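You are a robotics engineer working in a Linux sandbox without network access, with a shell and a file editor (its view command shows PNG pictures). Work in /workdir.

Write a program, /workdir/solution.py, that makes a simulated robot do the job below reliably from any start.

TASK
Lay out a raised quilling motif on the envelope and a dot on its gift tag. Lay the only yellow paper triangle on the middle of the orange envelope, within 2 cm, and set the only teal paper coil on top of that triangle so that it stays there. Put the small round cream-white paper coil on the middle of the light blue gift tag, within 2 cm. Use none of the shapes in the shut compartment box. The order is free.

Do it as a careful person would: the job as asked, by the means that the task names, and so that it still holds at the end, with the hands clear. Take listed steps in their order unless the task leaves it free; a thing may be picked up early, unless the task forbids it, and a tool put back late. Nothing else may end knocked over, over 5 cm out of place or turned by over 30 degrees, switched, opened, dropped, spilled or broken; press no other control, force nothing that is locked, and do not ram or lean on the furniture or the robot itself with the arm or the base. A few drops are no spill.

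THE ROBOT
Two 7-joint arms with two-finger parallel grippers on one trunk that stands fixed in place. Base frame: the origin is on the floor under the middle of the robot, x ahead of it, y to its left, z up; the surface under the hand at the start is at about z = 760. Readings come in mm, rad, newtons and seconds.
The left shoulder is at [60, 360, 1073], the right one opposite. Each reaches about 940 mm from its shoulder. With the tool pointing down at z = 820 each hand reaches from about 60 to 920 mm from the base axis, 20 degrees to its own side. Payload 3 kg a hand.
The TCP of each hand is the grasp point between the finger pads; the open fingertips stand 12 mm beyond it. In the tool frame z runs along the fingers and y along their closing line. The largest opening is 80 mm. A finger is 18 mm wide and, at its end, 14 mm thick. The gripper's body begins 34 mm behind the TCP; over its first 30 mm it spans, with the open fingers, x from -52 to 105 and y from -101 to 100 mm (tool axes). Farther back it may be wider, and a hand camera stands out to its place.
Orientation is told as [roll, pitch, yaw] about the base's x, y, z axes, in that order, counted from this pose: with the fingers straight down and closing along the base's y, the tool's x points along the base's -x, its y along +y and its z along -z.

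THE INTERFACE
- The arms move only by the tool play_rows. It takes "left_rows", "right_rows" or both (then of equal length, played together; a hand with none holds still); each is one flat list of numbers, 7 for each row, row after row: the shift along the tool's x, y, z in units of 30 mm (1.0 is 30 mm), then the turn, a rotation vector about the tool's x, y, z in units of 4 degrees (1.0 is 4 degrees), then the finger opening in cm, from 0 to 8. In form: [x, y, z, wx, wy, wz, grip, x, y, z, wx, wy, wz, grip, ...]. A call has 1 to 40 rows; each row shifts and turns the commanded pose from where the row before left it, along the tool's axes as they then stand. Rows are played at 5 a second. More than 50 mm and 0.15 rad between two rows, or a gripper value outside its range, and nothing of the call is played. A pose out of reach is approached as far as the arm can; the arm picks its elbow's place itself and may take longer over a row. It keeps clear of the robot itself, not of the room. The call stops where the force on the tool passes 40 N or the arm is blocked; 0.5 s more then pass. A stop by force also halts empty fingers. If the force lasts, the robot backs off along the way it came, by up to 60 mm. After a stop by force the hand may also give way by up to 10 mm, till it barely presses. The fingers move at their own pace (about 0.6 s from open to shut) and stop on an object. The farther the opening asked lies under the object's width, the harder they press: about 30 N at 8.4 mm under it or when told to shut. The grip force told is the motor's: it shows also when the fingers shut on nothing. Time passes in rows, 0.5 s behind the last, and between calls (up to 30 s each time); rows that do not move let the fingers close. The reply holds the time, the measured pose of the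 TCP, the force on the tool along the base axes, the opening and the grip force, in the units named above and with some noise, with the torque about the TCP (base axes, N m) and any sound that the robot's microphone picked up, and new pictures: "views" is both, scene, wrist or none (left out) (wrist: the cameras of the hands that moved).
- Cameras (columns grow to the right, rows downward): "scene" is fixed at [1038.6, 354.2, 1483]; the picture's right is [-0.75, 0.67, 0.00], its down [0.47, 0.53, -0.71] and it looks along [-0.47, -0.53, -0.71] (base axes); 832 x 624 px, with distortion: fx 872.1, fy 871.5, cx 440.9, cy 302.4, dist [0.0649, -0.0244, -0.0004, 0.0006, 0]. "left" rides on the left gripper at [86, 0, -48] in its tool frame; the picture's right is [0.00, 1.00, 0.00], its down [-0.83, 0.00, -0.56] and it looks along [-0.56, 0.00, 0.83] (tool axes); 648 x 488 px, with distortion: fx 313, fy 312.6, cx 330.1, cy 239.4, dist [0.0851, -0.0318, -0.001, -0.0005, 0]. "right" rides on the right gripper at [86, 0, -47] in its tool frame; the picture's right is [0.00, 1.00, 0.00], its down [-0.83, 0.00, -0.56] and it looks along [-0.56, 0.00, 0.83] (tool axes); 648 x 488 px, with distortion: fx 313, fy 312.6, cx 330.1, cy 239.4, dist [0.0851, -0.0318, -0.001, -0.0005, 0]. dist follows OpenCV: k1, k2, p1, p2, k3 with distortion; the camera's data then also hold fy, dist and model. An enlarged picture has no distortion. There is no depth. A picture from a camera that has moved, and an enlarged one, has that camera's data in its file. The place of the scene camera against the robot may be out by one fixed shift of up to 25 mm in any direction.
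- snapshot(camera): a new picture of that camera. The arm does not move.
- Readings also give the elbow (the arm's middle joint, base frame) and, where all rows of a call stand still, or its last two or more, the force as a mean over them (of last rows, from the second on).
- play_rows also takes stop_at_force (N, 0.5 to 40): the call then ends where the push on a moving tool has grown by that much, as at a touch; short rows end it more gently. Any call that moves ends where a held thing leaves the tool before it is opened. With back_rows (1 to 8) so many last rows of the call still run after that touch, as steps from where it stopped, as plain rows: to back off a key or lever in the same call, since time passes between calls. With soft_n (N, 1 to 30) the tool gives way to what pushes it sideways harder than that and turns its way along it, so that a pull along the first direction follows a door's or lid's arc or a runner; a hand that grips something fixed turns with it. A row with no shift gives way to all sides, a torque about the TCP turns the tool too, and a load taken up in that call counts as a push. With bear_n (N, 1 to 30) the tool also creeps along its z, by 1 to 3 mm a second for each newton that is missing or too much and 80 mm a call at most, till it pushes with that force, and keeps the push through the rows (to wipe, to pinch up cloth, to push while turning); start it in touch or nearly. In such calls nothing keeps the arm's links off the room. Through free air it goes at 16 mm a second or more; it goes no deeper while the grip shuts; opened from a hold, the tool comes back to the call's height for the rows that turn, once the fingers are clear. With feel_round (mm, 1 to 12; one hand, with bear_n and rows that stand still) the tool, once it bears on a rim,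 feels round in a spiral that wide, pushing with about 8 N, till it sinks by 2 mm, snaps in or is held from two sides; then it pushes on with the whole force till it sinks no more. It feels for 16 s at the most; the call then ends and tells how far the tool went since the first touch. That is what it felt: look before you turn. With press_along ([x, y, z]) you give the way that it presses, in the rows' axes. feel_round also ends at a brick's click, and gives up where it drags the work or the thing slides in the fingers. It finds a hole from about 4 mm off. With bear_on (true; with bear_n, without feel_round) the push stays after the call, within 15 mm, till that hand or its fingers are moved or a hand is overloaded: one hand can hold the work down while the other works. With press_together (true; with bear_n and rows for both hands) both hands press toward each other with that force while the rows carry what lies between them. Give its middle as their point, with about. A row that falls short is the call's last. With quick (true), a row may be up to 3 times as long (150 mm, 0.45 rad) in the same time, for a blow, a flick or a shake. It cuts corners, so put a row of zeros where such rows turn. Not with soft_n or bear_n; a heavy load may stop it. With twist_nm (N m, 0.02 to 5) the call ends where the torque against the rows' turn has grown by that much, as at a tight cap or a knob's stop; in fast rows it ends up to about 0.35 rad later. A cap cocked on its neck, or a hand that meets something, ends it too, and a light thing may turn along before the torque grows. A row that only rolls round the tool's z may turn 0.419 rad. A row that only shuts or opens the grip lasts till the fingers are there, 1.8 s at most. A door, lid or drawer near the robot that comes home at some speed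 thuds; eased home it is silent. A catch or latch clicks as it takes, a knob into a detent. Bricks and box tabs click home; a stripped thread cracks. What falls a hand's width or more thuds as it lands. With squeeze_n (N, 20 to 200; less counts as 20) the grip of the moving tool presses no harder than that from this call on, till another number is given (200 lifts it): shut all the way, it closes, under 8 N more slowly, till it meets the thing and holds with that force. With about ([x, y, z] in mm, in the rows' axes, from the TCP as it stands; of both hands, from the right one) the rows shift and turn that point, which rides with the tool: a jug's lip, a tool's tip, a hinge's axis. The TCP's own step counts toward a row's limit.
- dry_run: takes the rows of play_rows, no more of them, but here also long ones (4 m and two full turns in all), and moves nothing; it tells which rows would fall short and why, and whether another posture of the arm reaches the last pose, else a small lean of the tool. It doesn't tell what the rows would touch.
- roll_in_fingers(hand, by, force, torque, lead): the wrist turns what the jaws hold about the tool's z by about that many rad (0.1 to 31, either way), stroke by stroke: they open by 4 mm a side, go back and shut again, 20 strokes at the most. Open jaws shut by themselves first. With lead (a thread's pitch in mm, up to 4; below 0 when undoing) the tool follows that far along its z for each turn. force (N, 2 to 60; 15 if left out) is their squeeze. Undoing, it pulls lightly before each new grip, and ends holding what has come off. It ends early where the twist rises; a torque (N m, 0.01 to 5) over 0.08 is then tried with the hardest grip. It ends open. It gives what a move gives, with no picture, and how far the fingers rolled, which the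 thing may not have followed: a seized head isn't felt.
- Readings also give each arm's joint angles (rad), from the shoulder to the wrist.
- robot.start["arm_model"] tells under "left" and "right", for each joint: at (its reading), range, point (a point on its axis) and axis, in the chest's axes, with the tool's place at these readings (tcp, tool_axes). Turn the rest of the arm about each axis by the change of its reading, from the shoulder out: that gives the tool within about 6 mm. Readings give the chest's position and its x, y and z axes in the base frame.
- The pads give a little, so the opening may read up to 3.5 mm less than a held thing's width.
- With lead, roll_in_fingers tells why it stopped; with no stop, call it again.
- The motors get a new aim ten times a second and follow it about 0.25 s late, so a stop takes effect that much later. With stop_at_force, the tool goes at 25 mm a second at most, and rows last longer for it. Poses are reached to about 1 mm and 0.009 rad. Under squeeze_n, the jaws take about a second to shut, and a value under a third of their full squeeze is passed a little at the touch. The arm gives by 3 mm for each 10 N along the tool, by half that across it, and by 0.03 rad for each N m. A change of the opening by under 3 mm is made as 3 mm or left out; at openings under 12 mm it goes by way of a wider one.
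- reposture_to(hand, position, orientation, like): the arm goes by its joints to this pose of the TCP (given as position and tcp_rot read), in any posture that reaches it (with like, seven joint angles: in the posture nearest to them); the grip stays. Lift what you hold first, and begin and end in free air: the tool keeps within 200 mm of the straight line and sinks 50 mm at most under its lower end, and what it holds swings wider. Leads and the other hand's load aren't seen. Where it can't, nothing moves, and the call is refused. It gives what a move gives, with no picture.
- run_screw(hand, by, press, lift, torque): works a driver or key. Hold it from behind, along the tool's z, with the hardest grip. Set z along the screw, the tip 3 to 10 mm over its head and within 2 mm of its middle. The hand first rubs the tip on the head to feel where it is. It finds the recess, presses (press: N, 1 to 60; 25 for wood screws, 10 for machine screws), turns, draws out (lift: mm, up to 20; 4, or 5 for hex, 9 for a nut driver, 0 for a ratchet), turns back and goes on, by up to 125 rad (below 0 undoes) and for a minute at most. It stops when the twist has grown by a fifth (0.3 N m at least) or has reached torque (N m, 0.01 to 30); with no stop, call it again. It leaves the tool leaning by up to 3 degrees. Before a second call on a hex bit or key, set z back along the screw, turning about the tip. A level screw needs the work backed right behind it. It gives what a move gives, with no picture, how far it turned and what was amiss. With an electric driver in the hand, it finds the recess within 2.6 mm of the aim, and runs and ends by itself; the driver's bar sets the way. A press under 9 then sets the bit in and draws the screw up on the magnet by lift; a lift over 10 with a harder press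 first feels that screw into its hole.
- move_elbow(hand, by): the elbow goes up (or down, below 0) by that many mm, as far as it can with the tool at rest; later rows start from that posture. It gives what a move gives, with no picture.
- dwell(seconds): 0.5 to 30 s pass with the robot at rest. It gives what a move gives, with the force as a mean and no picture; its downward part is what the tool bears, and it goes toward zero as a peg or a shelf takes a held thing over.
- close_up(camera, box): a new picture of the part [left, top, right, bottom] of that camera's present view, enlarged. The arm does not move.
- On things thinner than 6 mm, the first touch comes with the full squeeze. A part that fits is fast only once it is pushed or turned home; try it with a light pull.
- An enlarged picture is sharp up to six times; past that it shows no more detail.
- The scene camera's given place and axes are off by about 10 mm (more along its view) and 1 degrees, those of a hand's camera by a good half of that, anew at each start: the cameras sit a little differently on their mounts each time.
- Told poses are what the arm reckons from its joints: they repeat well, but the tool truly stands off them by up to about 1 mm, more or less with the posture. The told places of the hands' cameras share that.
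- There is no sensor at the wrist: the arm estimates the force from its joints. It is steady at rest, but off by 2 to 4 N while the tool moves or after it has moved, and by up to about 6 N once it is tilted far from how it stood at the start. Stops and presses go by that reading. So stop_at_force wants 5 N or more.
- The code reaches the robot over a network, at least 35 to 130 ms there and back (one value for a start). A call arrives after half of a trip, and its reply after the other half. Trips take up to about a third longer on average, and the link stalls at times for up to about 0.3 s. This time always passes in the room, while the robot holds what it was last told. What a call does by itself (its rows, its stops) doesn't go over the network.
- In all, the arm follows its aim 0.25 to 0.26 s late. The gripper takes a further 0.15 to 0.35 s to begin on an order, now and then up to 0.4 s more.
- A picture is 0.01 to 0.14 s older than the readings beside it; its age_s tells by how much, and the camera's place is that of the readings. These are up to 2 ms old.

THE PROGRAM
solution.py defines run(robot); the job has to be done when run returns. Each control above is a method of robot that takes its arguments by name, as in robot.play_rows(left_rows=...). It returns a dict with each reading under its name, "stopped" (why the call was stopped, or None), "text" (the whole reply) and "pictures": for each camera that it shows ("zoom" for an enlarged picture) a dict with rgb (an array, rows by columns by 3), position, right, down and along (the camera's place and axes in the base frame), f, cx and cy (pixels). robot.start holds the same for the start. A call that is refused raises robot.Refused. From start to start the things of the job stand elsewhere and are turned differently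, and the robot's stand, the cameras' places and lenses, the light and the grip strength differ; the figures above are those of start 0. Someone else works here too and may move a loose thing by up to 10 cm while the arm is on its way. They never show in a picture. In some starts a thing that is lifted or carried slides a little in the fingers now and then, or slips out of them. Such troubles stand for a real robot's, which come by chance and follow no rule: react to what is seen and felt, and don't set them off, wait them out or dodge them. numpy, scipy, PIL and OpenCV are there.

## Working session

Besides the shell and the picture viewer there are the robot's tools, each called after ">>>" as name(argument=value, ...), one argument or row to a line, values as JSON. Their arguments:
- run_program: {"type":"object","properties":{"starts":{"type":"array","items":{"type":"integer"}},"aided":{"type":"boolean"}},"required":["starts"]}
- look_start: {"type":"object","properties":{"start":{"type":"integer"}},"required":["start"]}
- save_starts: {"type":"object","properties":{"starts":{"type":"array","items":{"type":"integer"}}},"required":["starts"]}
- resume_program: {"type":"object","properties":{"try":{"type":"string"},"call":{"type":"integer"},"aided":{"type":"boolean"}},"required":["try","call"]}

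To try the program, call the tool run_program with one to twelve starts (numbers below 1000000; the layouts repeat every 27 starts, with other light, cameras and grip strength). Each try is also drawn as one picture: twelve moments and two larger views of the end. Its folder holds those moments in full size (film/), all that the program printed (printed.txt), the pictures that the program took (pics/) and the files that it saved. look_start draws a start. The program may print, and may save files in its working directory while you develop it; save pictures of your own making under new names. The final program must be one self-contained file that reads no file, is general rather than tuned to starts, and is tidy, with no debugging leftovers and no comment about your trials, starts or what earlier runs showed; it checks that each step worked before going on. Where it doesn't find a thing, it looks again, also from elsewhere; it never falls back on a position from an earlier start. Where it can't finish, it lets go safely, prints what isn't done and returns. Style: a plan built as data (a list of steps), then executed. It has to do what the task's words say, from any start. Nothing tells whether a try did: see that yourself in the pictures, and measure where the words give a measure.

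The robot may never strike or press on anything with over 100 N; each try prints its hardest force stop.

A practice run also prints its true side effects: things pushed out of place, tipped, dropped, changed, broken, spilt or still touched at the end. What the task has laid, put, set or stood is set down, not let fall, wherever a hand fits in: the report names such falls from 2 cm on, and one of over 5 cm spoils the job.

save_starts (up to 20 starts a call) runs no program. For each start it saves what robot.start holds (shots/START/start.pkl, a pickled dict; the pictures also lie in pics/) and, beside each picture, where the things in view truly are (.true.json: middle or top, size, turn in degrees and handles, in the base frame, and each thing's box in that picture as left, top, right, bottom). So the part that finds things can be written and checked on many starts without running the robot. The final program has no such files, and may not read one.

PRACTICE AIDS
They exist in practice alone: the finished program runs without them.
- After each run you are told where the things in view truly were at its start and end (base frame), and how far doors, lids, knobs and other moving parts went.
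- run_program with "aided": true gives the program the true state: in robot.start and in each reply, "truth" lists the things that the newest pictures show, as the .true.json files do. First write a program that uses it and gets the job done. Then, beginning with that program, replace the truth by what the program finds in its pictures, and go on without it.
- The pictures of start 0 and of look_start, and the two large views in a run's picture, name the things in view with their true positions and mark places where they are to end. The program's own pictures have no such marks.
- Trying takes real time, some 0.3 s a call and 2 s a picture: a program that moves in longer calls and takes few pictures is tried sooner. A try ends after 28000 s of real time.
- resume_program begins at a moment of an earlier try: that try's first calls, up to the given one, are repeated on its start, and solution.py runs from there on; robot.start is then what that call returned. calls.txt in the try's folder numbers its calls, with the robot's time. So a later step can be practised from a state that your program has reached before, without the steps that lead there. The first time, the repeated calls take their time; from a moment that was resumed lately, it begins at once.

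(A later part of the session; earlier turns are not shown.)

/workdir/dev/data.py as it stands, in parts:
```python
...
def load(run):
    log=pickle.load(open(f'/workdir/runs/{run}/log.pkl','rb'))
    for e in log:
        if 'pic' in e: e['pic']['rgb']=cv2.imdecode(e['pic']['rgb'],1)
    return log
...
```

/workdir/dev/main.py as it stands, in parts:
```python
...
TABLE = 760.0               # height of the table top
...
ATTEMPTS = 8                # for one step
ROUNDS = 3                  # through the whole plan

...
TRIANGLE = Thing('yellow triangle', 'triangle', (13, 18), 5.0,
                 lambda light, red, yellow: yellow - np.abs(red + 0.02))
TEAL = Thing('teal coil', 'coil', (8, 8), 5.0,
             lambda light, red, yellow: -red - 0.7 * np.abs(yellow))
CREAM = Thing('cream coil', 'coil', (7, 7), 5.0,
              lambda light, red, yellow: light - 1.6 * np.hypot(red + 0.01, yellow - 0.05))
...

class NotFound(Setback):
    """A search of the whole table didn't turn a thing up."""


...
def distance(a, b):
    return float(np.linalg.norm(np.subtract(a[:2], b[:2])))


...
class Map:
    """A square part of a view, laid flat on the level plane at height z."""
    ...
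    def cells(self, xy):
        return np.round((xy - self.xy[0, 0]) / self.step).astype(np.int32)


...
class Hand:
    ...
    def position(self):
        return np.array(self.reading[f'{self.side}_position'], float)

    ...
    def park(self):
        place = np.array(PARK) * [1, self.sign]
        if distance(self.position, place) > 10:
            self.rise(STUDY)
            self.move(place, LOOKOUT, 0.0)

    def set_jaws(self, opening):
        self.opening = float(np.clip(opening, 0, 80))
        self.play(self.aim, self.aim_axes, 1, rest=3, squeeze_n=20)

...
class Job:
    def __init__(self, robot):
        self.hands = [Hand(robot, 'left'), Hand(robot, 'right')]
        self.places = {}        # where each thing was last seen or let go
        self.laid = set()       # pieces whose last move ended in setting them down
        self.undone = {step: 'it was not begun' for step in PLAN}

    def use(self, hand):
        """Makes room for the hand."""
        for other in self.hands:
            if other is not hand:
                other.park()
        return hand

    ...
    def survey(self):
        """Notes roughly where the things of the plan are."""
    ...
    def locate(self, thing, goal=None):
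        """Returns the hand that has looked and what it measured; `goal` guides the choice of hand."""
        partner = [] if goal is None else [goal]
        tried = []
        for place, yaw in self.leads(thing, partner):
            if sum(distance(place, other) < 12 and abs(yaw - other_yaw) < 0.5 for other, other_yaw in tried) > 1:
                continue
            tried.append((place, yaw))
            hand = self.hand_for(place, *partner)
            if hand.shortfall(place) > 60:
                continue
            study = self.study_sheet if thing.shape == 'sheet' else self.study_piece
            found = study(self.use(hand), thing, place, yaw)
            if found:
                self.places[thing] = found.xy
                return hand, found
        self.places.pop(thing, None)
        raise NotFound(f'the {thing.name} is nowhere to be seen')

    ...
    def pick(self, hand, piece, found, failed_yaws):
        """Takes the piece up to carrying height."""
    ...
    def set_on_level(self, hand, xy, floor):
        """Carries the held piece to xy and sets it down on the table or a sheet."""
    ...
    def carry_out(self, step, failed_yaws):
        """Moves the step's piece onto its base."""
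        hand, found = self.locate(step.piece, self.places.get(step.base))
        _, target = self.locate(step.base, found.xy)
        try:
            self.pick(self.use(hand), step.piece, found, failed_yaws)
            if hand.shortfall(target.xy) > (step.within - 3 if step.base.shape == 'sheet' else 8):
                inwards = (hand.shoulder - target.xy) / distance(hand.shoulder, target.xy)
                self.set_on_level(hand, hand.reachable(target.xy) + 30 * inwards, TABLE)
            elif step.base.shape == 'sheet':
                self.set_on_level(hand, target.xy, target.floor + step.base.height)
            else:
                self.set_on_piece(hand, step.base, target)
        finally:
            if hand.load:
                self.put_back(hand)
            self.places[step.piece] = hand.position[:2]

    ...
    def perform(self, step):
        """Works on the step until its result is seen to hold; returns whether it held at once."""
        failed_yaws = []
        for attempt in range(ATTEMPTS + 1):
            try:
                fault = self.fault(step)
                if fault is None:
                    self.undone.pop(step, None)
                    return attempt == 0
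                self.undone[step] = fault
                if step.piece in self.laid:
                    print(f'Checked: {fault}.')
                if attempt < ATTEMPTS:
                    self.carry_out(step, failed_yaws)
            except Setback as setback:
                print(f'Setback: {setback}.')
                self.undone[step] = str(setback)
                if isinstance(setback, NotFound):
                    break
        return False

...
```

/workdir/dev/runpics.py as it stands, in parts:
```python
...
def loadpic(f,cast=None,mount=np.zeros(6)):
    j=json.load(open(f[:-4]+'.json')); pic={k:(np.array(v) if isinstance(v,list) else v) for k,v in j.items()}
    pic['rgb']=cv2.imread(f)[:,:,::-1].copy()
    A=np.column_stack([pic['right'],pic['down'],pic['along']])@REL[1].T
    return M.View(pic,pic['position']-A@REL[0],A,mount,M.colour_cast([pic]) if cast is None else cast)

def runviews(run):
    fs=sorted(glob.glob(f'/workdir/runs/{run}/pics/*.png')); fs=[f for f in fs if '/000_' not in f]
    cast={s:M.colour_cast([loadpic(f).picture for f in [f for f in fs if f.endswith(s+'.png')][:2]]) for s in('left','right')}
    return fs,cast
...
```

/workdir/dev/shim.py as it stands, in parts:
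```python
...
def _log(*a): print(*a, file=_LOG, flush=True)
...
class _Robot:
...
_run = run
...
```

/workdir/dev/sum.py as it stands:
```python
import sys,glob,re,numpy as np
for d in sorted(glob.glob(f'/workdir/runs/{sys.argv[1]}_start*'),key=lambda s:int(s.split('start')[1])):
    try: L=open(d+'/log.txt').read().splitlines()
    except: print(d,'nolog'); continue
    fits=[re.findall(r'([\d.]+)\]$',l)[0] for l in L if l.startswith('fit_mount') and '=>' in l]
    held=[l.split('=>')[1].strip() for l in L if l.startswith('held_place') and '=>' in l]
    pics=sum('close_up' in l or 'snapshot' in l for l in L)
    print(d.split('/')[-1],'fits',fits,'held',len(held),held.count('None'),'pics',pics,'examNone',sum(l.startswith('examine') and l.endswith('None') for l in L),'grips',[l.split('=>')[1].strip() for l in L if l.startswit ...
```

```bash
cd /workdir; python3 dev/sum.py 014 | cut -c1-150; grep -h '\* ' runs/014_start131/log.txt | grep teal | head; grep -h '\* ' runs/014_start127/log.txt | grep -v tri | head -20
```

```text
014_start125 fits ['0.21', '0.21'] held 2 0 pics 47 examNone 0 grips ['[0.00 0]', '[0.00 0]', '[0.00 0]', '[-0.05 0]']
014_start126 fits ['0.18', '0.14'] held 2 0 pics 43 examNone 0 grips ['[0.00 0]', '[-1.15 0]', '[-0.40 0]']
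014_start127 fits ['0.09', '0.18'] held 2 0 pics 46 examNone 1 grips ['[0.00 0]', '[0.95 0]', '[-0.20 0]']
014_start128 fits ['0.08', '0.15'] held 2 0 pics 43 examNone 0 grips ['[0.00 0]', '[-0.90 0]', '[0.00 0]']
014_start129 fits ['0.11', '0.11'] held 2 0 pics 43 examNone 0 grips ['[0.00 0]', '[0.20 0]', '[0.00 0]']
014_start130 fits ['0.31', '0.11'] held 3 0 pics 44 examNone 0 grips ['[0.00 0]', '[1.25 0]', '[0.00 0]']
014_start131 fits ['0.10', '0.27'] held 2 0 pics 45 examNone 1 grips ['[0.00 0]', '[-1.10 0]', '[-0.75 0]']
014_start132 fits ['0.19', '0.07'] held 2 0 pics 49 examNone 2 grips ['[0.00 0]', '[-1.00 0]', '[0.00 0]', '[-0.20 0]']
014_start133 fits ['0.08', '0.10'] held 3 0 pics 44 examNone 0 grips ['[0.00 0]', '[0.50 0]', '[0.00 0]']
014_start134 fits ['0.25', '0.16'] held 2 0 pics 43 examNone 0 grips ['[0.00 0]', '[1.40 0]', '[0.00 0]']
      * teal [556.0, 252.0, 762.0] -> [587.0, 205.0, 762.0] yaw -79.0 tilt 0
      * teal [587.0, 205.0, 763.0] -> [586.0, 205.0, 797.0] yaw -79.0 tilt 0
      * teal [586.0, 205.0, 797.0] -> [650.0, 71.0, 797.0] yaw -36.0 tilt 0
      * teal [650.0, 71.0, 797.0] -> [650.0, 71.0, 774.0] yaw -36.0 tilt 0
      * teal [650.0, 71.0, 774.0] -> [650.0, 49.0, 774.0] yaw -36.0 tilt 0
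      * teal [650.0, 49.0, 774.0] -> [650.0, 49.0, 768.0] yaw -36.0 tilt 0
      * cream [488.0, -121.0, 762.0] -> [436.0, -77.0, 762.0] yaw -147.0 tilt 0
      * cream [436.0, -77.0, 762.0] -> [433.0, -74.0, 762.0] yaw -148.0 tilt 0
      * cream [433.0, -74.0, 762.0] -> [419.0, -61.0, 762.0] yaw -147.0 tilt 0
      * cream [419.0, -61.0, 763.0] -> [419.0, -60.0, 796.0] yaw -148.0 tilt 2
      * cream [419.0, -60.0, 796.0] -> [620.0, -427.0, 796.0] yaw -148.0 tilt 2
      * cream [620.0, -427.0, 796.0] -> [621.0, -427.0, 769.0] yaw -148.0 tilt 2
      * cream [621.0, -427.0, 769.0] -> [621.0, -427.0, 763.0] yaw -148.0 tilt 0
      * teal [552.0, 69.0, 763.0] -> [552.0, 69.0, 797.0] yaw -91.0 tilt 0
      * teal [552.0, 69.0, 797.0] -> [646.0, -27.0, 797.0] yaw -80.0 tilt 0
      * teal [646.0, -27.0, 797.0] -> [645.0, -27.0, 774.0] yaw -80.0 tilt 0
      * teal [645.0, -27.0, 774.0] -> [648.0, -51.0, 773.0] yaw -80.0 tilt 0
      * teal [648.0, -51.0, 773.0] -> [648.0, -51.0, 768.0] yaw -79.0 tilt 0
```

View /workdir/runs/014_start132/film.png

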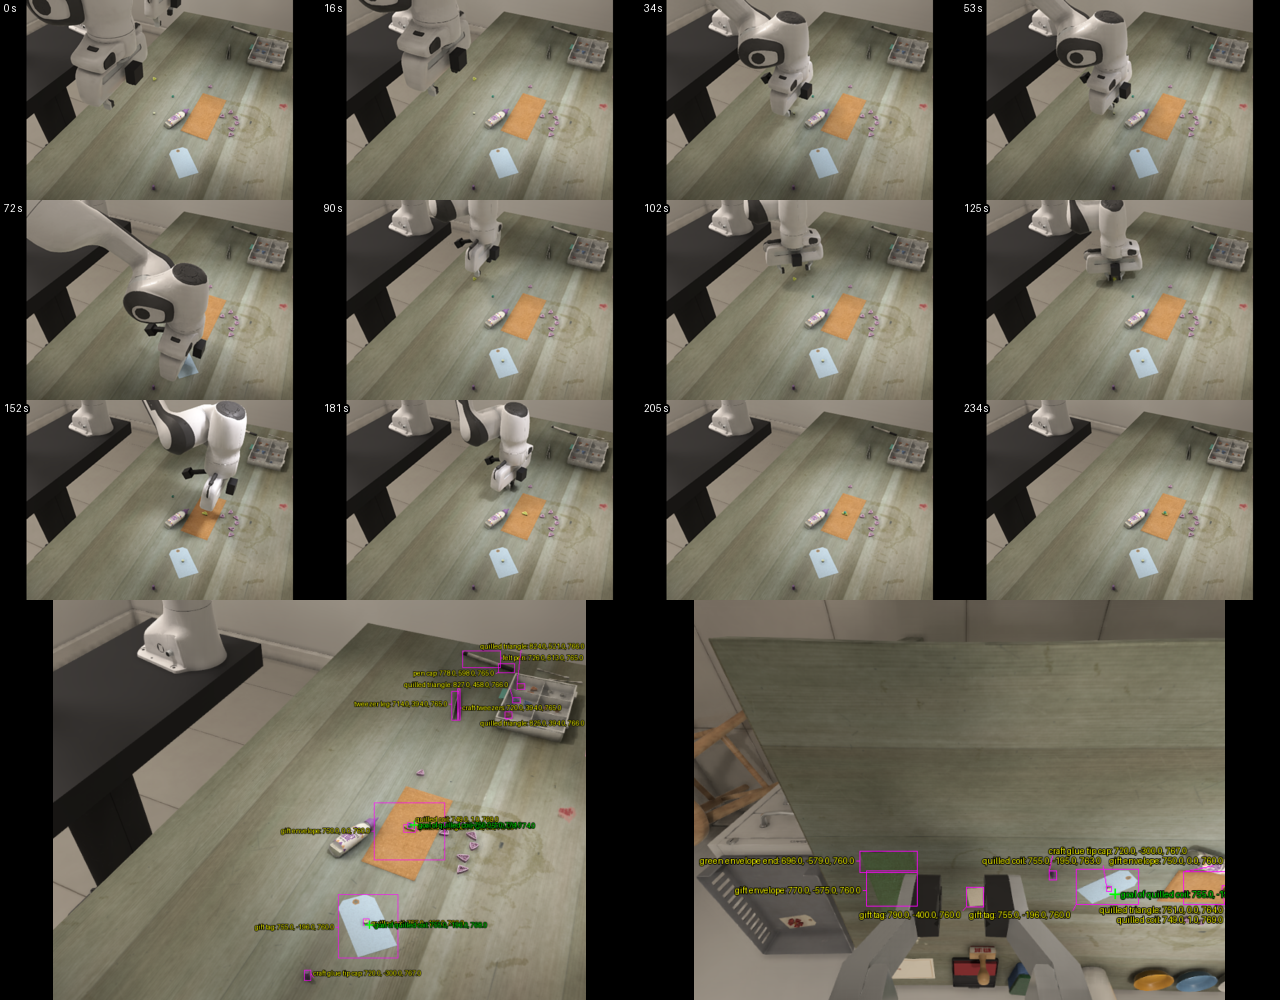

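```bash
cd /workdir/dev && python3 - <<'E'
import json,numpy as np,glob
T=json.load(open(glob.glob('../shots/0/pics/*scene*.true.json')[0]))
T=T if isinstance(T,list) else T.get('things',T)
for t in T[:22]: print({k:v for k,v in t.items() if k in('name','centre','size','yaw')})
E
```

```text
{'name': 'quilled triangle', 'centre': [614.0, 137.0, 762.0], 'size': [18.0, 15.0, 5.0], 'yaw': -5.0}
{'name': 'gift envelope', 'centre': [750.0, 0.0, 760.0], 'size': [195.0, 86.0, 1.0], 'yaw': -91.0}
{'name': 'quilled coil', 'centre': [641.0, 157.0, 762.0], 'size': [8.0, 8.0, 5.0], 'yaw': -110.0}
{'name': 'quilled coil', 'centre': [570.0, -100.0, 762.0], 'size': [7.0, 7.0, 5.0], 'yaw': -90.0}
{'name': 'gift tag', 'centre': [803.0, -181.0, 760.0], 'size': [90.0, 55.0, 0.0], 'yaw': 131.0}
{'name': 'tweezer leg', 'centre': [714.0, 394.0, 765.0]}
{'name': 'quilled triangle', 'centre': [721.0, 143.0, 762.0], 'size': [15.0, 14.0, 5.0], 'yaw': -90.0}
{'name': 'craft tweezers', 'centre': [720.0, 394.0, 765.0], 'size': [115.0, 8.0, 10.0], 'yaw': -78.0}
{'name': 'craft glue bottle', 'centre': [678.0, -65.0, 772.0], 'size': [25.0, 25.0, 86.0], 'yaw': -20.0}
{'name': 'craft glue tip cap', 'centre': [720.0, -300.0, 767.0], 'size': [8.0, 8.0, 14.0], 'yaw': -90.0}
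{'name': 'quilled triangle', 'centre': [823.0, 367.0, 766.0], 'size': [16.0, 16.0, 5.0], 'yaw': -90.0}
{'name': 'orange envelope end', 'centre': [751.0, 74.0, 760.0]}
{'name': 'quilled triangle', 'centre': [825.0, 394.0, 766.0], 'size': [17.0, 14.0, 5.0], 'yaw': -90.0}
{'name': 'quilled triangle', 'centre': [848.0, 365.0, 766.0], 'size': [16.0, 14.0, 5.0], 'yaw': -90.0}
{'name': 'craft glue nozzle', 'centre': [693.0, -22.0, 772.0], 'size': [17.0, 17.0, 26.0], 'yaw': -20.0}
{'name': 'quilled triangle', 'centre': [825.0, 431.0, 766.0], 'size': [16.0, 16.0, 5.0], 'yaw': -90.0}
```

```bash
cd /workdir/dev && cat > paths.py <<'E'
import json,numpy as np,glob
def truth(k):
    T=json.load(open(glob.glob(f'/workdir/shots/{k}/pics/*scene*.true.json')[0]))
    T=T if isinstance(T,list) else T.get('things',T)
    return [np.array(t['centre'][:2]) for t in T[:5]]
def segd(p,a,b):
    t=np.clip((p-a)@(b-a)/((b-a)@(b-a)),0,1); return np.linalg.norm(p-a-np.outer(t,b-a),axis=1)
def clear(p,env):
    d=np.minimum(segd(p,env+[-83,-95],env+[-62,-35])-12.5,segd(p,env+[-62,-35],env+[-53,-12])-6)
    for o,r in (((-29,143),8),((-30,-300),5),((53,16),8),((74,45),8),((94,28),8),((103,5),8),((93,-24),8),((100,-50),8)): d=np.minimum(d,np.linalg.norm(p-env-o,axis=1)-r)
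    return d
if __name__=='__main__':
  tot=[]
  for k in range(27):
    tri,env,teal,cream,tag=truth(k); r=[]
    for a,b in ((cream,tag),(tri,env),(teal,env+[0,22])):
        p=np.linspace(a,b,200); r.append(np.mean(clear(p,env)<6))
    tot.append(r)
  print(np.round(tot,2).T, np.mean(tot,0))
E
python3 paths.py
```

```text
[[0. 0. 0. 0. 0. 0. 0. 0. 0. 0. 0. 0. 0. 0. 0. 0. 0. 0. 0. 0. 0. 0. 0. 0.
  0. 0. 0.]
 [0. 0. 0. 0. 0. 0. 0. 0. 0. 0. 0. 0. 0. 0. 0. 0. 0. 0. 0. 0. 0. 0. 0. 0.
  0. 0. 0.]
 [0. 0. 0. 0. 0. 0. 0. 0. 0. 0. 0. 0. 0. 0. 0. 0. 0. 0. 0. 0. 0. 0. 0. 0.
  0. 0. 0.]] [0. 0. 0.]
```

```bash
cd /workdir && python3 - <<'E'
s=open('dev/main.py').read()
def rep(old,new,n=1):
    global s
    assert s.count(old)==n,(old,s.count(old))
    s=s.replace(old,new)
rep('''class NotFound(Setback):
    """A search of the whole table didn't turn a thing up."""''','''class Impasse(Setback):
    """A setback that another attempt at the same step won't mend."""''')
rep("raise NotFound(","raise Impasse(")
rep("isinstance(setback, NotFound)","isinstance(setback, Impasse)")
rep("ROUNDS = 3 ","ROUNDS = 4 ")
rep('''        self.undone = {step''','''        self.approved = {}      # where each piece lay when its step was last seen to hold
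        self.undone = {step''')
rep('''        _, target = self.locate(step.base, found.xy)
        try:''','''        _, target = self.locate(step.base, found.xy)
        if distance(target.xy, self.approved.get(step.base, target.xy)) > 5:
            raise Impasse(f'the {step.base.name} has been moved since it was laid')
        try:''')
rep('''                    self.undone.pop(step, None)
''','''                    self.undone.pop(step, None)
                    self.approved[step.piece] = self.places[step.piece]
''')
open('dev/main.py','w').write(s)
E
cd dev && python3 - <<'E'
from paths import *
for k in range(27): print(k,*[t.astype(int) for t in truth(k)])
E
cat > /workdir/dev/e8.py <<'E'

# ---- stress: first put pieces in awkward places, then run a fresh job
_CASES = {
 (614,137): [(TEAL,(-95,-45),1),(CREAM,(-108,-85),1),(TRIANGLE,(-50,143),1)],     # 0: by bottle / pink
 (611,122): [(CREAM,(10,50),1),(TEAL,(708,-179),0),(TRIANGLE,(-43,60),1)],        # 3: on sheets, astride an edge
 (554,99):  [(CREAM,(310,-260),0),(TEAL,(300,20),0),(TRIANGLE,(310,280),0)],      # 6: near the robot
 (591,129): [(CREAM,(500,120),0),(TRIANGLE,(560,-200),0),(TEAL,(640,-170),0)],    # 8: other side
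 (458,144): [(TEAL,(-16,0),1),(TRIANGLE,(500,60),0),(CREAM,(514,60),0)],          # 9: teal by the goal, cream by the triangle
 (420,168): [(TEAL,(0,0),1),(CREAM,(600,-250),0)],                                # 10: teal on the goal
}
def run(robot):
    r = _Robot(robot)
    c = robot.start['truth'][0]['centre']; env = np.array(robot.start['truth'][1]['centre'][:2])
    case = min(_CASES.items(), key=lambda kv: distance(kv[0], c))[1]
    job = Job(r); job.survey()
    for piece, xy, rel in case:
        xy = np.array(xy) + env * rel
        for _ in range(3):
            try:
                hand, found = job.locate(piece, xy); job.pick(job.use(hand), piece, found, [])
                job.set_on_level(hand, xy, TABLE); break
            except Setback as e:
                print('setup:', e); job.places[piece] = hand.position[:2]
    for h in job.hands: h.park(); h.set_jaws(80)
    r.start = {**job.hands[0].reading, **job.hands[1].reading}
    _log('======== real job'); print('setup calls', r.n)
    try: _run(r)
    finally: print('calls', r.n)
E
cd /workdir; cat dev/main.py dev/shim.py dev/e8.py > solution.py
```

```text
0 [614 137] [750   0] [641 157] [ 570 -100] [ 803 -181]
1 [507 171] [700   0] [580 192] [ 495 -119] [ 684 -214]
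2 [505  98] [700   0] [543  94] [ 436 -167] [ 594 -383]
3 [611 122] [750   0] [607 249] [542 -99] [ 708 -179]
4 [468  66] [650   0] [524  25] [ 333 -215] [ 565 -302]
5 [384  43] [650 -50] [487 -31] [ 425 -171] [ 737 -293]
6 [554  99] [700 -50] [583 192] [ 468 -193] [ 624 -239]
7 [643 175] [750   0] [673 201] [ 389 -226] [ 704 -160]
8 [591 129] [700   0] [561 276] [ 394 -180] [ 800 -210]
9 [458 144] [700  50] [552  67] [520 -50] [ 693 -140]
10 [420 168] [700  50] [542  49] [480 -75] [ 688 -179]
11 [619 194] [700  50] [562  57] [520 -50] [ 754 -252]
12 [501 205] [650  50] [497 288] [428 -88] [ 605 -180]
13 [633 102] [750 -50] [663 195] [ 542 -159] [ 643 -319]
14 [533 102] [750 -50] [590   6] [ 510 -189] [ 763 -228]
15 [613 194] [700  50] [596 312] [ 381 -163] [ 749 -110]
16 [498 148] [700   0] [569 123] [ 429 -175] [ 739 -207]
17 [427 109] [700  50] [565  74] [494 -72] [ 649 -168]
18 [530 158] [650   0] [568 175] [ 452 -117] [ 637 -177]
19 [520 106] [650 -50] [552  68] [ 488 -121] [ 621 -428]
20 [452  71] [700   0] [547  82] [ 477 -113] [ 623 -180]
21 [561 124] [700   0] [562  17] [ 501 -117] [ 706 -170]
22 [563 112] [750  50] [603 209] [ 456 -141] [ 673 -161]
23 [530 208] [650  50] [556 252] [ 390 -112] [ 581 -163]
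24 [516  90] [750   0] [620  33] [600 -69] [ 755 -196]
25 [368 110] [650  50] [464 102] [405 -90] [ 637 -122]
26 [425 163] [650   0] [500  50] [ 433 -120] [ 718 -201]
```

```bash
cd /workdir/dev && python3 - <<'E'
from runpics import *
fs,cast=runviews('013_start114')
ims=[]
for f in fs[:4:2]:
    v=loadpic(f); m=M.Map(v,[350,v.tcp[1]],300,1.0,760.)
    im=np.ascontiguousarray(m.rgb[:,:,::-1].astype(np.uint8))
    for x in range(100,650,50):
        r=m.cells(np.array([x,0.]))[0]; cv2.line(im,(0,int(r)),(30,int(r)),(0,0,255),1); cv2.putText(im,str(x),(32,int(r)+4),0,0.4,(0,0,255),1)
    ims.append(im)
cv2.imwrite('/tmp/a.png',np.hstack(ims))
E
```

```text
(no output)
```

View /tmp/a.png

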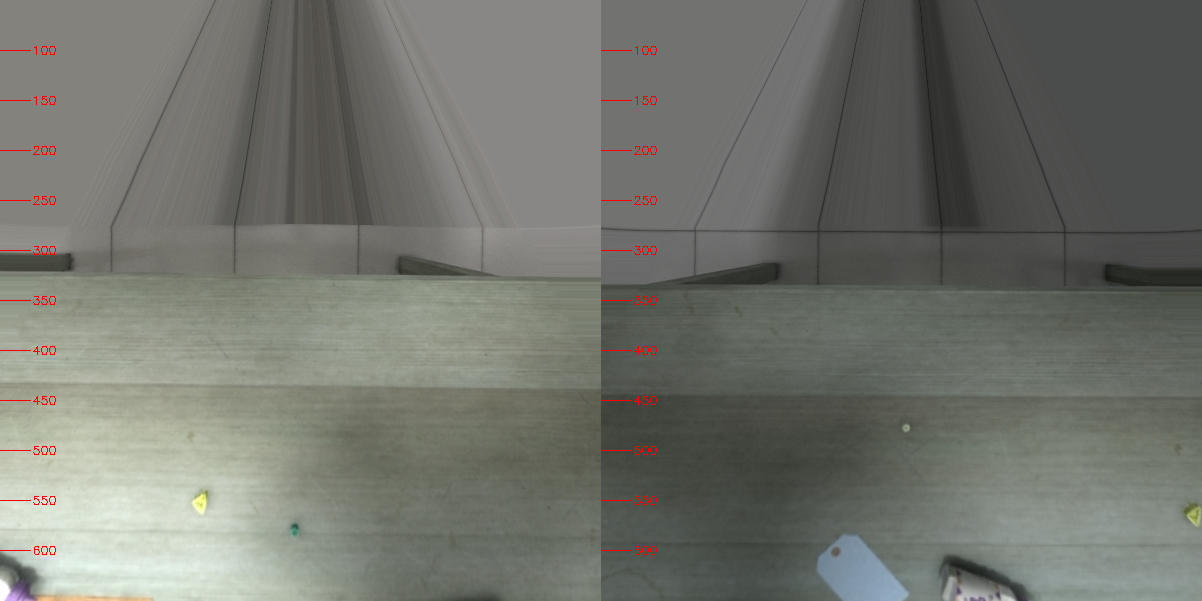

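```bash
cd /workdir && sed -i 's/(TEAL,(-95,-45),1),(CREAM,(-108,-85),1)/(TEAL,(-100,-45),1),(CREAM,(-114,-88),1)/; s/(CREAM,(310,-260),0),(TEAL,(300,20),0),(TRIANGLE,(310,280),0)/(CREAM,(342,-260),0),(TEAL,(342,20),0),(TRIANGLE,(345,280),0)/' dev/e8.py && cat dev/main.py dev/shim.py dev/e8.py > solution.py
```

```text
(no output)
```

>>> run_program(
  starts=[135,138,141,143,144,145],
  aided=true,
)

```text
start 135: the program ran to its end; ended at 866 s after 430 calls; force stops 0; side effects: teal coil tipped; teal coil on the floor; picture: runs/015_start135/film.png
truly, at the start (base frame, mm): quilled triangle middle [614.0, 137.0, 762.0], turned -5.0 degrees; gift envelope middle [750.0, 0.0, 760.0], turned -91.0 degrees; quilled coil middle [641.0, 157.0, 762.0], turned -110.0 degrees; quilled coil middle [570.0, -100.0, 762.0], turned -90.0 degrees; gift tag middle [803.0, -181.0, 760.0], turned 131.0 degrees; quilled triangle middle [721.0, 143.0, 762.0], turned -90.0 degrees; orange envelope end middle [751.0, 74.0, 760.0], turned to 0.1 degrees (shut 0.0, open 70.0); craft glue nozzle middle [693.0, -22.0, 772.0], turned -20.0 degrees; craft glue bottle middle [678.0, -65.0, 772.0], turned -20.0 degrees; craft glue tip cap middle [720.0, -300.0, 767.0], turned -90.0 degrees; tweezer leg middle [714.0, 394.0, 765.0], turned to -0.0 degrees (shut 0.0, open 6.0); quilled triangle middle [823.0, 46.0, 762.0], turned -90.0 degrees; quilled triangle middle [803.0, 16.0, 762.0], turned -90.0 degrees; craft tweezers middle [720.0, 394.0, 765.0], turned -78.0 degrees; orange envelope flap middle [749.0, -84.0, 760.0], turned to -0.0 degrees (shut 0.0, open 178.0); quilled triangle middle [844.0, 28.0, 762.0], turned -90.0 degrees
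truly, at the end (base frame, mm): quilled triangle middle [751.0, -2.0, 764.0], turned -22.0 degrees; gift envelope middle [750.0, 0.0, 760.0], turned -91.0 degrees; quilled coil middle [803.0, -181.0, 763.0], turned -111.0 degrees; gift tag middle [803.0, -181.0, 760.0], turned 131.0 degrees; tweezer leg middle [714.0, 394.0, 765.0], turned to -0.0 degrees (shut 0.0, open 6.0); craft tweezers middle [720.0, 394.0, 765.0], turned -78.0 degrees; green envelope end middle [696.0, -579.0, 760.0], turned to 0.1 degrees (shut 0.0, open 70.0); craft glue tip cap middle [720.0, -300.0, 767.0], turned -90.0 degrees; felt pen middle [726.0, 613.0, 765.0], turned -16.0 degrees; gift envelope middle [770.0, -575.0, 760.0], turned 3.0 degrees; gift tag middle [790.0, -400.0, 760.0], turned -82.0 degrees; pen cap middle [778.0, 598.0, 765.0], turned -16.0 degrees; quilled triangle middle [825.0, 431.0, 766.0], turned -90.0 degrees; quilled triangle middle [827.0, 458.0, 766.0], turned -90.0 degrees
truly, parts that move: orange envelope end turns from 0 (shut) to 70 (open) degrees: 0.1 at the start, -0.6 to 0.1 on the way, -0.6 at the end; tweezer leg turns from 0 (shut) to 6 (open) degrees: -0 at the start, -0 to -0 on the way, -0 at the end; orange envelope flap turns from 0 (shut) to 178 (open) degrees: -0 at the start, -0 to -0 on the way, -0 at the end; orange envelope end turns from 0 (shut) to 70 (open) degrees: 0.1 at the start, 0 to 0.1 on the way, 0.1 at the end; green envelope end turns from 0 (shut) to 70 (open) degrees: 0.1 at the start, 0.1 to 0.1 on the way, 0.1 at the end; orange envelope end turns from 0 (shut) to 70 (open) degrees: -0.6 at the start, -0.6 to -0.6 on the way, -0.6 at the end; compartment box lid turns from 0 (shut) to 115 (open) degrees: -0 at the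 start, -0 to -0 on the way, -0 at the end; orange envelope end turns from 0 (shut) to 70 (open) degrees: -1.1 at the start, -1.1 to -0.6 on the way, -0.6 at the end
setup: the teal coil slipped out of the fingers
setup: the teal coil is nowhere to be seen
setup: the teal coil is nowhere to be seen
setup calls 178
Setback: the teal coil is nowhere to be seen.
Setback: the teal coil is nowhere to be seen.
Setback: the teal coil is nowhere to be seen.
Setback: the teal coil is nowhere to be seen.
Not done: teal coil on the yellow triangle, as the teal coil is nowhere to be seen.
calls 430

start 138: the program ran to its end; ended at 468 s after 242 calls; force stops 0; side effects: none; picture: runs/015_start138/film.png
truly, at the start (base frame, mm): quilled triangle middle [611.0, 122.0, 762.0], turned 139.0 degrees; gift envelope middle [750.0, 0.0, 760.0], turned -91.0 degrees; quilled coil middle [607.0, 249.0, 762.0], turned -128.0 degrees; quilled coil middle [542.0, -99.0, 762.0], turned -57.0 degrees; gift tag middle [708.0, -179.0, 760.0], turned -146.0 degrees; craft glue tip cap middle [720.0, -300.0, 767.0], turned -90.0 degrees; craft glue bottle middle [678.0, -65.0, 772.0], turned -20.0 degrees; quilled triangle middle [721.0, 143.0, 762.0], turned -90.0 degrees; tweezer leg middle [714.0, 394.0, 765.0], turned to -0.0 degrees (shut 0.0, open 6.0); craft glue nozzle middle [693.0, -22.0, 772.0], turned -20.0 degrees; orange envelope flap middle [749.0, -84.0, 760.0], turned to -0.0 degrees (shut 0.0, open 178.0); craft tweezers middle [720.0, 394.0, 765.0], turned -78.0 degrees; orange envelope end middle [749.0, -74.0, 761.0], turned to -0.6 degrees (shut 0.0, open 70.0); orange envelope end middle [751.0, 74.0, 760.0], turned to 0.1 degrees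 (shut 0.0, open 70.0); gift tag middle [790.0, -400.0, 760.0], turned -82.0 degrees; quilled triangle middle [848.0, 365.0, 766.0], turned -90.0 degrees
truly, at the end (base frame, mm): quilled triangle middle [750.0, -1.0, 764.0], turned 156.0 degrees; gift envelope middle [751.0, 0.0, 760.0], turned -91.0 degrees; quilled coil middle [752.0, -2.0, 769.0], turned -127.0 degrees; quilled coil middle [709.0, -180.0, 763.0], turned -50.0 degrees; gift tag middle [708.0, -179.0, 760.0], turned -146.0 degrees; green envelope end middle [696.0, -579.0, 760.0], turned to 0.1 degrees (shut 0.0, open 70.0); craft glue tip cap middle [720.0, -300.0, 767.0], turned -90.0 degrees; gift envelope middle [770.0, -575.0, 760.0], turned 3.0 degrees; gift tag middle [790.0, -400.0, 760.0], turned -82.0 degrees
truly, parts that move: tweezer leg turns from 0 (shut) to 6 (open) degrees: -0 at the start, -0 to -0 on the way, -0 at the end; orange envelope flap turns from 0 (shut) to 178 (open) degrees: -0 at the start, -0 to -0 on the way, -0 at the end; orange envelope end turns from 0 (shut) to 70 (open) degrees: -0.6 at the start, -0.6 to -0.6 on the way, -0.6 at the end; orange envelope end turns from 0 (shut) to 70 (open) degrees: 0.1 at the start, 0 to 0.1 on the way, 0 at the end; green envelope end turns from 0 (shut) to 70 (open) degrees: 0.1 at the start, 0.1 to 0.1 on the way, 0.1 at the end; orange envelope end turns from 0 (shut) to 70 (open) degrees: 0.1 at the start, -0.6 to 0.1 on the way, -0.6 at the end; compartment box lid turns from 0 (shut) to 115 (open) degrees: -0 at the start, -0 to -0 on the way, -0 at the end; orange envelope end turns from 0 (shut) to 70 (open) degrees: -0.6 at the start, -1.1 to -0.5 on the way, -0.6 at the end
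setup calls 82
Checked: the cream coil lies 79 mm from the middle of the light blue tag.
Done: the motif is on the envelope and the dot is on the tag.
calls 242

start 141: the program ran to its end; ended at 411 s after 225 calls; force stops 0; side effects: none; picture: runs/015_start141/film.png
truly, at the start (base frame, mm): quilled triangle middle [554.0, 99.0, 762.0], turned 148.0 degrees; gift envelope middle [700.0, -50.0, 760.0], turned -91.0 degrees; quilled coil middle [583.0, 192.0, 762.0], turned 88.0 degrees; quilled coil middle [468.0, -193.0, 762.0], turned -111.0 degrees; gift tag middle [624.0, -239.0, 760.0], turned 42.0 degrees; craft glue bottle middle [628.0, -115.0, 772.0], turned -20.0 degrees; quilled triangle middle [671.0, 93.0, 762.0], turned -90.0 degrees; tweezer leg middle [664.0, 344.0, 765.0], turned to -0.0 degrees (shut 0.0, open 6.0); craft tweezers middle [670.0, 344.0, 765.0], turned -78.0 degrees; craft glue nozzle middle [643.0, -72.0, 772.0], turned -20.0 degrees; orange envelope flap middle [699.0, -134.0, 760.0], turned to -0.0 degrees (shut 0.0, open 178.0); craft glue tip cap middle [670.0, -350.0, 767.0], turned -90.0 degrees; orange envelope end middle [699.0, -124.0, 761.0], turned to -0.6 degrees (shut 0.0, open 70.0); quilled triangle middle [774.0, 317.0, 766.0], turned -90.0 degrees; orange envelope end middle [701.0, 24.0, 760.0], turned to 0.1 degrees (shut 0.0, open 70.0); quilled triangle middle [775.0, 344.0, 766.0], turned -90.0 degrees
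truly, at the end (base frame, mm): quilled triangle middle [700.0, -51.0, 764.0], turned 157.0 degrees; gift envelope middle [700.0, -50.0, 760.0], turned -91.0 degrees; quilled coil middle [701.0, -52.0, 769.0], turned 88.0 degrees; quilled coil middle [624.0, -238.0, 763.0], turned -101.0 degrees; gift tag middle [624.0, -239.0, 760.0], turned 42.0 degrees; craft tweezers middle [670.0, 344.0, 765.0], turned -78.0 degrees; tweezer leg middle [664.0, 344.0, 765.0], turned to -0.0 degrees (shut 0.0, open 6.0); craft glue tip cap middle [670.0, -350.0, 767.0], turned -90.0 degrees; felt pen middle [676.0, 562.0, 765.0], turned -16.0 degrees; green envelope end middle [646.0, -629.0, 760.0], turned to 0.1 degrees (shut 0.0, open 70.0); gift tag middle [740.0, -450.0, 760.0], turned -82.0 degrees; pen cap middle [728.0, 547.0, 765.0], turned -16.0 degrees; quilled triangle middle [774.0, 471.0, 766.0], turned -90.0 degrees; gift envelope middle [720.0, -625.0, 760.0], turned 3.0 degrees; quilled triangle middle [778.0, 408.0, 766.0], turned -90.0 degrees; quilled triangle middle [775.0, 344.0, 766.0], turned -90.0 degrees
truly, parts that move: tweezer leg turns from 0 (shut) to 6 (open) degrees: -0 at the start, -0 to -0 on the way, -0 at the end; orange envelope flap turns from 0 (shut) to 178 (open) degrees: -0 at the start, -0 to -0 on the way, -0 at the end; orange envelope end turns from 0 (shut) to 70 (open) degrees: -0.6 at the start, -1.1 to -0.6 on the way, -0.6 at the end; orange envelope end turns from 0 (shut) to 70 (open) degrees: 0.1 at the start, 0 to 0.1 on the way, 0.1 at the end; orange envelope end turns from 0 (shut) to 70 (open) degrees: 0.1 at the start, -0.6 to 0.1 on the way, -0.6 at the end; green envelope end turns from 0 (shut) to 70 (open) degrees: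 0.1 at the start, 0.1 to 0.1 on the way, 0.1 at the end
setup calls 100
Done: the motif is on the envelope and the dot is on the tag.
calls 225

start 143: the program ran to its end; ended at 435 s after 227 calls; force stops 0; side effects: none; picture: runs/015_start143/film.png
truly, at the start (base frame, mm): quilled triangle middle [591.0, 129.0, 762.0], turned -43.0 degrees; gift envelope middle [700.0, 0.0, 760.0], turned -91.0 degrees; quilled coil middle [561.0, 276.0, 762.0], turned 33.0 degrees; quilled coil middle [394.0, -180.0, 762.0], turned -64.0 degrees; gift tag middle [800.0, -210.0, 760.0], turned -153.0 degrees; craft glue tip cap middle [670.0, -300.0, 767.0], turned -90.0 degrees; quilled triangle middle [671.0, 143.0, 762.0], turned -90.0 degrees; craft glue bottle middle [628.0, -65.0, 772.0], turned -20.0 degrees; tweezer leg middle [664.0, 394.0, 765.0], turned to -0.0 degrees (shut 0.0, open 6.0); craft tweezers middle [670.0, 394.0, 765.0], turned -78.0 degrees; orange envelope flap middle [699.0, -84.0, 760.0], turned to -0.0 degrees (shut 0.0, open 178.0); gift tag middle [740.0, -400.0, 760.0], turned -82.0 degrees; orange envelope end middle [699.0, -74.0, 761.0], turned to -0.6 degrees (shut 0.0, open 70.0); craft glue nozzle middle [643.0, -22.0, 772.0], turned -20.0 degrees; orange envelope end middle [701.0, 74.0, 760.0], turned to 0.1 degrees (shut 0.0, open 70.0); quilled triangle middle [775.0, 394.0, 766.0], turned -90.0 degrees
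truly, at the end (base frame, mm): quilled triangle middle [701.0, -2.0, 764.0], turned -23.0 degrees; gift envelope middle [700.0, 0.0, 760.0], turned -91.0 degrees; quilled coil middle [699.0, -2.0, 769.0], turned 22.0 degrees; quilled coil middle [798.0, -211.0, 763.0], turned -86.0 degrees; gift tag middle [800.0, -210.0, 760.0], turned -153.0 degrees; tweezer leg middle [664.0, 394.0, 765.0], turned to -0.0 degrees (shut 0.0, open 6.0); craft tweezers middle [670.0, 394.0, 765.0], turned -78.0 degrees; green envelope end middle [646.0, -579.0, 760.0], turned to 0.1 degrees (shut 0.0, open 70.0); craft glue tip cap middle [670.0, -300.0, 767.0], turned -90.0 degrees; felt pen middle [676.0, 613.0, 765.0], turned -16.0 degrees; gift tag middle [740.0, -400.0, 760.0], turned -82.0 degrees; gift envelope middle [720.0, -575.0, 760.0], turned 3.0 degrees; pen cap middle [728.0, 598.0, 765.0], turned -16.0 degrees; quilled triangle middle [775.0, 431.0, 766.0], turned -90.0 degrees; quilled triangle middle [777.0, 458.0, 766.0], turned -90.0 degrees; quilled triangle middle [775.0, 394.0, 766.0], turned -90.0 degrees
truly, parts that move: tweezer leg turns from 0 (shut) to 6 (open) degrees: -0 at the start, -0 to -0 on the way, -0 at the end; orange envelope flap turns from 0 (shut) to 178 (open) degrees: -0 at the start, -0 to -0 on the way, -0 at the end; orange envelope end turns from 0 (shut) to 70 (open) degrees: -0.6 at the start, -1.1 to -0.6 on the way, -0.6 at the end; orange envelope end turns from 0 (shut) to 70 (open) degrees: 0.1 at the start, 0 to 0.1 on the way, 0.1 at the end; orange envelope end turns from 0 (shut) to 70 (open) degrees: 0.1 at the start, -0.6 to 0.1 on the way, -0.6 at the end; green envelope end turns from 0 (shut) to 70 (open) degrees: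 -0.6 at the start, -0.6 to 0.1 on the way, 0.1 at the end; compartment box lid turns from 0 (shut) to 115 (open) degrees: -0 at the start, -0 to -0 on the way, -0 at the end; orange envelope end turns from 0 (shut) to 70 (open) degrees: -1.1 at the start, -1.1 to -0.6 on the way, -0.6 at the end
setup calls 101
Done: the motif is on the envelope and the dot is on the tag.
calls 227

start 144: the program ran to its end; ended at 492 s after 291 calls; force stops 0; side effects: none; picture: runs/015_start144/film.png
truly, at the start (base frame, mm): quilled triangle middle [458.0, 144.0, 762.0], turned 78.0 degrees; gift envelope middle [700.0, 50.0, 760.0], turned -91.0 degrees; quilled coil middle [552.0, 67.0, 762.0], turned 148.0 degrees; quilled coil middle [520.0, -50.0, 762.0], turned -90.0 degrees; gift tag middle [693.0, -140.0, 760.0], turned -164.0 degrees; quilled triangle middle [671.0, 193.0, 762.0], turned -90.0 degrees; craft glue tip cap middle [670.0, -250.0, 767.0], turned -90.0 degrees; orange envelope end middle [701.0, 124.0, 760.0], turned to 0.1 degrees (shut 0.0, open 70.0); craft glue nozzle middle [643.0, 28.0, 772.0], turned -20.0 degrees; craft glue bottle middle [628.0, -15.0, 772.0], turned -20.0 degrees; gift tag middle [740.0, -350.0, 760.0], turned -82.0 degrees; quilled triangle middle [753.0, 66.0, 762.0], turned -90.0 degrees; quilled triangle middle [774.0, 95.0, 762.0], turned -90.0 degrees; tweezer leg middle [664.0, 444.0, 765.0], turned to -0.0 degrees (shut 0.0, open 6.0); orange envelope end middle [699.0, -24.0, 761.0], turned to -0.6 degrees (shut 0.0, open 70.0); craft tweezers middle [670.0, 444.0, 765.0], turned -78.0 degrees
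truly, at the end (base frame, mm): quilled triangle middle [700.0, 52.0, 764.0], turned 158.0 degrees; gift envelope middle [701.0, 52.0, 760.0], turned -91.0 degrees; quilled coil middle [702.0, 51.0, 769.0], turned 134.0 degrees; quilled coil middle [692.0, -140.0, 763.0], turned -90.0 degrees; gift tag middle [693.0, -140.0, 760.0], turned -164.0 degrees; green envelope end middle [646.0, -529.0, 760.0], turned to 0.1 degrees (shut 0.0, open 70.0); gift envelope middle [720.0, -525.0, 760.0], turned 3.0 degrees; craft glue tip cap middle [670.0, -250.0, 767.0], turned -90.0 degrees; gift tag middle [740.0, -350.0, 760.0], turned -82.0 degrees; quilled triangle middle [671.0, 193.0, 762.0], turned -90.0 degrees; green envelope end middle [794.0, -521.0, 761.0], turned to -0.6 degrees (shut 0.0, open 70.0)
truly, parts that move: orange envelope end turns from 0 (shut) to 70 (open) degrees: 0.1 at the start, 0 to 0.1 on the way, 0 at the end; tweezer leg turns from 0 (shut) to 6 (open) degrees: -0 at the start, -0 to -0 on the way, -0 at the end; orange envelope end turns from 0 (shut) to 70 (open) degrees: -0.6 at the start, -0.6 to -0.6 on the way, -0.6 at the end; green envelope end turns from 0 (shut) to 70 (open) degrees: 0.1 at the start, 0.1 to 0.1 on the way, 0.1 at the end; orange envelope flap turns from 0 (shut) to 178 (open) degrees: -0 at the start, -0 to -0 on the way, -0 at the end; green envelope end turns from 0 (shut) to 70 (open) degrees: 0.1 at the start, 0.1 to 0.1 on the way, 0.1 at the end; orange envelope end turns from 0 (shut) to 70 (open) degrees: 0.1 at the start, -0.6 to 0.1 on the way, -0.6 at the end; green envelope end turns from 0 (shut) to 70 (open) degrees: -0.6 at the start, -0.6 to -0.6 on the way, -0.6 at the end
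setup calls 81
Setback: the cream coil is no longer where it was.
Setback: the cream coil is no longer where it was.
Setback: the cream coil is no longer where it was.
Setback: the cream coil is no longer where it was.
Setback: the cream coil is no longer where it was.
Setback: the cream coil is no longer where it was.
Setback: the cream coil is no longer where it was.
Setback: the cream coil is no longer where it was.
Done: the motif is on the envelope and the dot is on the tag.
calls 291

start 145: the program ran to its end; ended at 1798 s after 951 calls; force stops 2, the hardest at 40 N; side effects: none; picture: runs/015_start145/film.png
truly, at the start (base frame, mm): quilled triangle middle [420.0, 168.0, 762.0], turned -41.0 degrees; gift envelope middle [700.0, 50.0, 760.0], turned -91.0 degrees; quilled coil middle [542.0, 49.0, 762.0], turned 170.0 degrees; quilled coil middle [480.0, -75.0, 762.0], turned 96.0 degrees; gift tag middle [688.0, -179.0, 760.0], turned -82.0 degrees; quilled triangle middle [671.0, 193.0, 762.0], turned -90.0 degrees; tweezer leg middle [664.0, 444.0, 765.0], turned to -0.0 degrees (shut 0.0, open 6.0); craft tweezers middle [670.0, 444.0, 765.0], turned -78.0 degrees; orange envelope end middle [701.0, 124.0, 760.0], turned to 0.1 degrees (shut 0.0, open 70.0); quilled triangle middle [774.0, 417.0, 766.0], turned -90.0 degrees; craft glue tip cap middle [670.0, -250.0, 767.0], turned -90.0 degrees; quilled triangle middle [775.0, 444.0, 766.0], turned -90.0 degrees; quilled triangle middle [798.0, 415.0, 766.0], turned -90.0 degrees; craft glue nozzle middle [643.0, 28.0, 772.0], turned -20.0 degrees; craft glue bottle middle [628.0, -15.0, 772.0], turned -20.0 degrees; quilled triangle middle [774.0, 95.0, 762.0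], turned -90.0 degrees
truly, at the end (base frame, mm): quilled triangle middle [702.0, 47.0, 766.0], turned -22.0 degrees; gift envelope middle [702.0, 49.0, 760.0], turned -91.0 degrees; quilled coil middle [711.0, 41.0, 764.0], turned 170.0 degrees; quilled coil middle [688.0, -179.0, 763.0], turned 72.0 degrees; gift tag middle [688.0, -179.0, 760.0], turned -82.0 degrees; green envelope end middle [646.0, -529.0, 760.0], turned to 0.1 degrees (shut 0.0, open 70.0); gift envelope middle [720.0, -525.0, 760.0], turned 3.0 degrees; craft glue tip cap middle [670.0, -250.0, 767.0], turned -90.0 degrees; gift tag middle [740.0, -350.0, 760.0], turned -82.0 degrees; quilled triangle middle [671.0, 193.0, 762.0], turned -90.0 degrees; green envelope end middle [794.0, -521.0, 761.0], turned to -0.6 degrees (shut 0.0, open 70.0)
truly, parts that move: tweezer leg turns from 0 (shut) to 6 (open) degrees: -0 at the start, -0 to -0 on the way, -0 at the end; orange envelope end turns from 0 (shut) to 70 (open) degrees: 0.1 at the start, -0.7 to 0.1 on the way, -0.7 at the end; green envelope end turns from 0 (shut) to 70 (open) degrees: 0.1 at the start, 0.1 to 0.1 on the way, 0.1 at the end; green envelope end turns from 0 (shut) to 70 (open) degrees: 0.1 at the start, 0.1 to 0.1 on the way, 0.1 at the end; green envelope end turns from 0 (shut) to 70 (open) degrees: -0.6 at the start, -0.6 to -0.6 on the way, -0.6 at the end; orange envelope end turns from 0 (shut) to 70 (open) degrees: 0.1 at the start, 0 to 0.1 on the way, 0 at the end; orange envelope end turns from 0 (shut) to 70 (open) degrees: -0.6 at the start, -1.1 to -0.5 on the way, -0.5 at the end; orange envelope flap turns from 0 (shut) to 178 (open) degrees: -0 at the start, -0 to -0 on the way, -0 at the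 end
es where the yellow triangle is to go.
Checked: the yellow triangle lies 306 mm from the middle of the orange envelope.
Setback: something lies where the yellow triangle is to go.
Checked: the yellow triangle lies 306 mm from the middle of the orange envelope.
Setback: something lies where the yellow triangle is to go.
Checked: the yellow triangle lies 306 mm from the middle of the orange envelope.
Setback: something lies where the yellow triangle is to go.
Checked: the yellow triangle lies 307 mm from the middle of the orange envelope.
Setback: something lies where the yellow triangle is to go.
Checked: the yellow triangle lies 307 mm from the middle of the orange envelope.
Setback: something lies where the yellow triangle is to go.
Checked: the yellow triangle lies 306 mm from the middle of the orange envelope.
Checked: the yellow triangle lies 307 mm from the middle of the orange envelope.
Setback: something lies where the yellow triangle is to go.
Checked: the yellow triangle lies 307 mm from the middle of the orange envelope.
Setback: something lies where the yellow triangle is to go.
Checked: the yellow triangle lies 308 mm from the middle of the orange envelope.
Setback: something lies where the yellow triangle is to go.
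Checked: the yellow triangle lies 308 mm from the middle of the orange envelope.
Setback: something lies where the yellow triangle is to go.
Checked: the yellow triangle lies 308 mm from the middle of the orange envelope.
Setback: something lies where the yellow triangle is to go.
Checked: the yellow triangle lies 308 mm from the middle of the orange envelope.
Setback: the teal coil is no longer where it was.
Setback: the teal coil is no longer where it was.
Setback: the teal coil is no longer where it was.
Setback: the teal coil is no longer where it was.
Setback: the teal coil is no longer where it was.
Setback: the teal coil is no longer where it was.
Setback: the teal coil is no longer where it was.
Setback: the teal coil is no longer where it was.
Setback: the teal coil is no longer where it was.
Setback: the teal coil is no longer where it was.
Setback: the teal coil is no longer where it was.
Setback: the teal coil is no longer where it was.
Setback: the teal coil is no longer where it was.
Setback: the teal coil is no longer where it was.
Setback: the teal coil is no longer where it was.
Setback: the teal coil is no longer where it was.
Not done: teal coil on the yellow triangle, as it has not been set down there.
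calls 951
```

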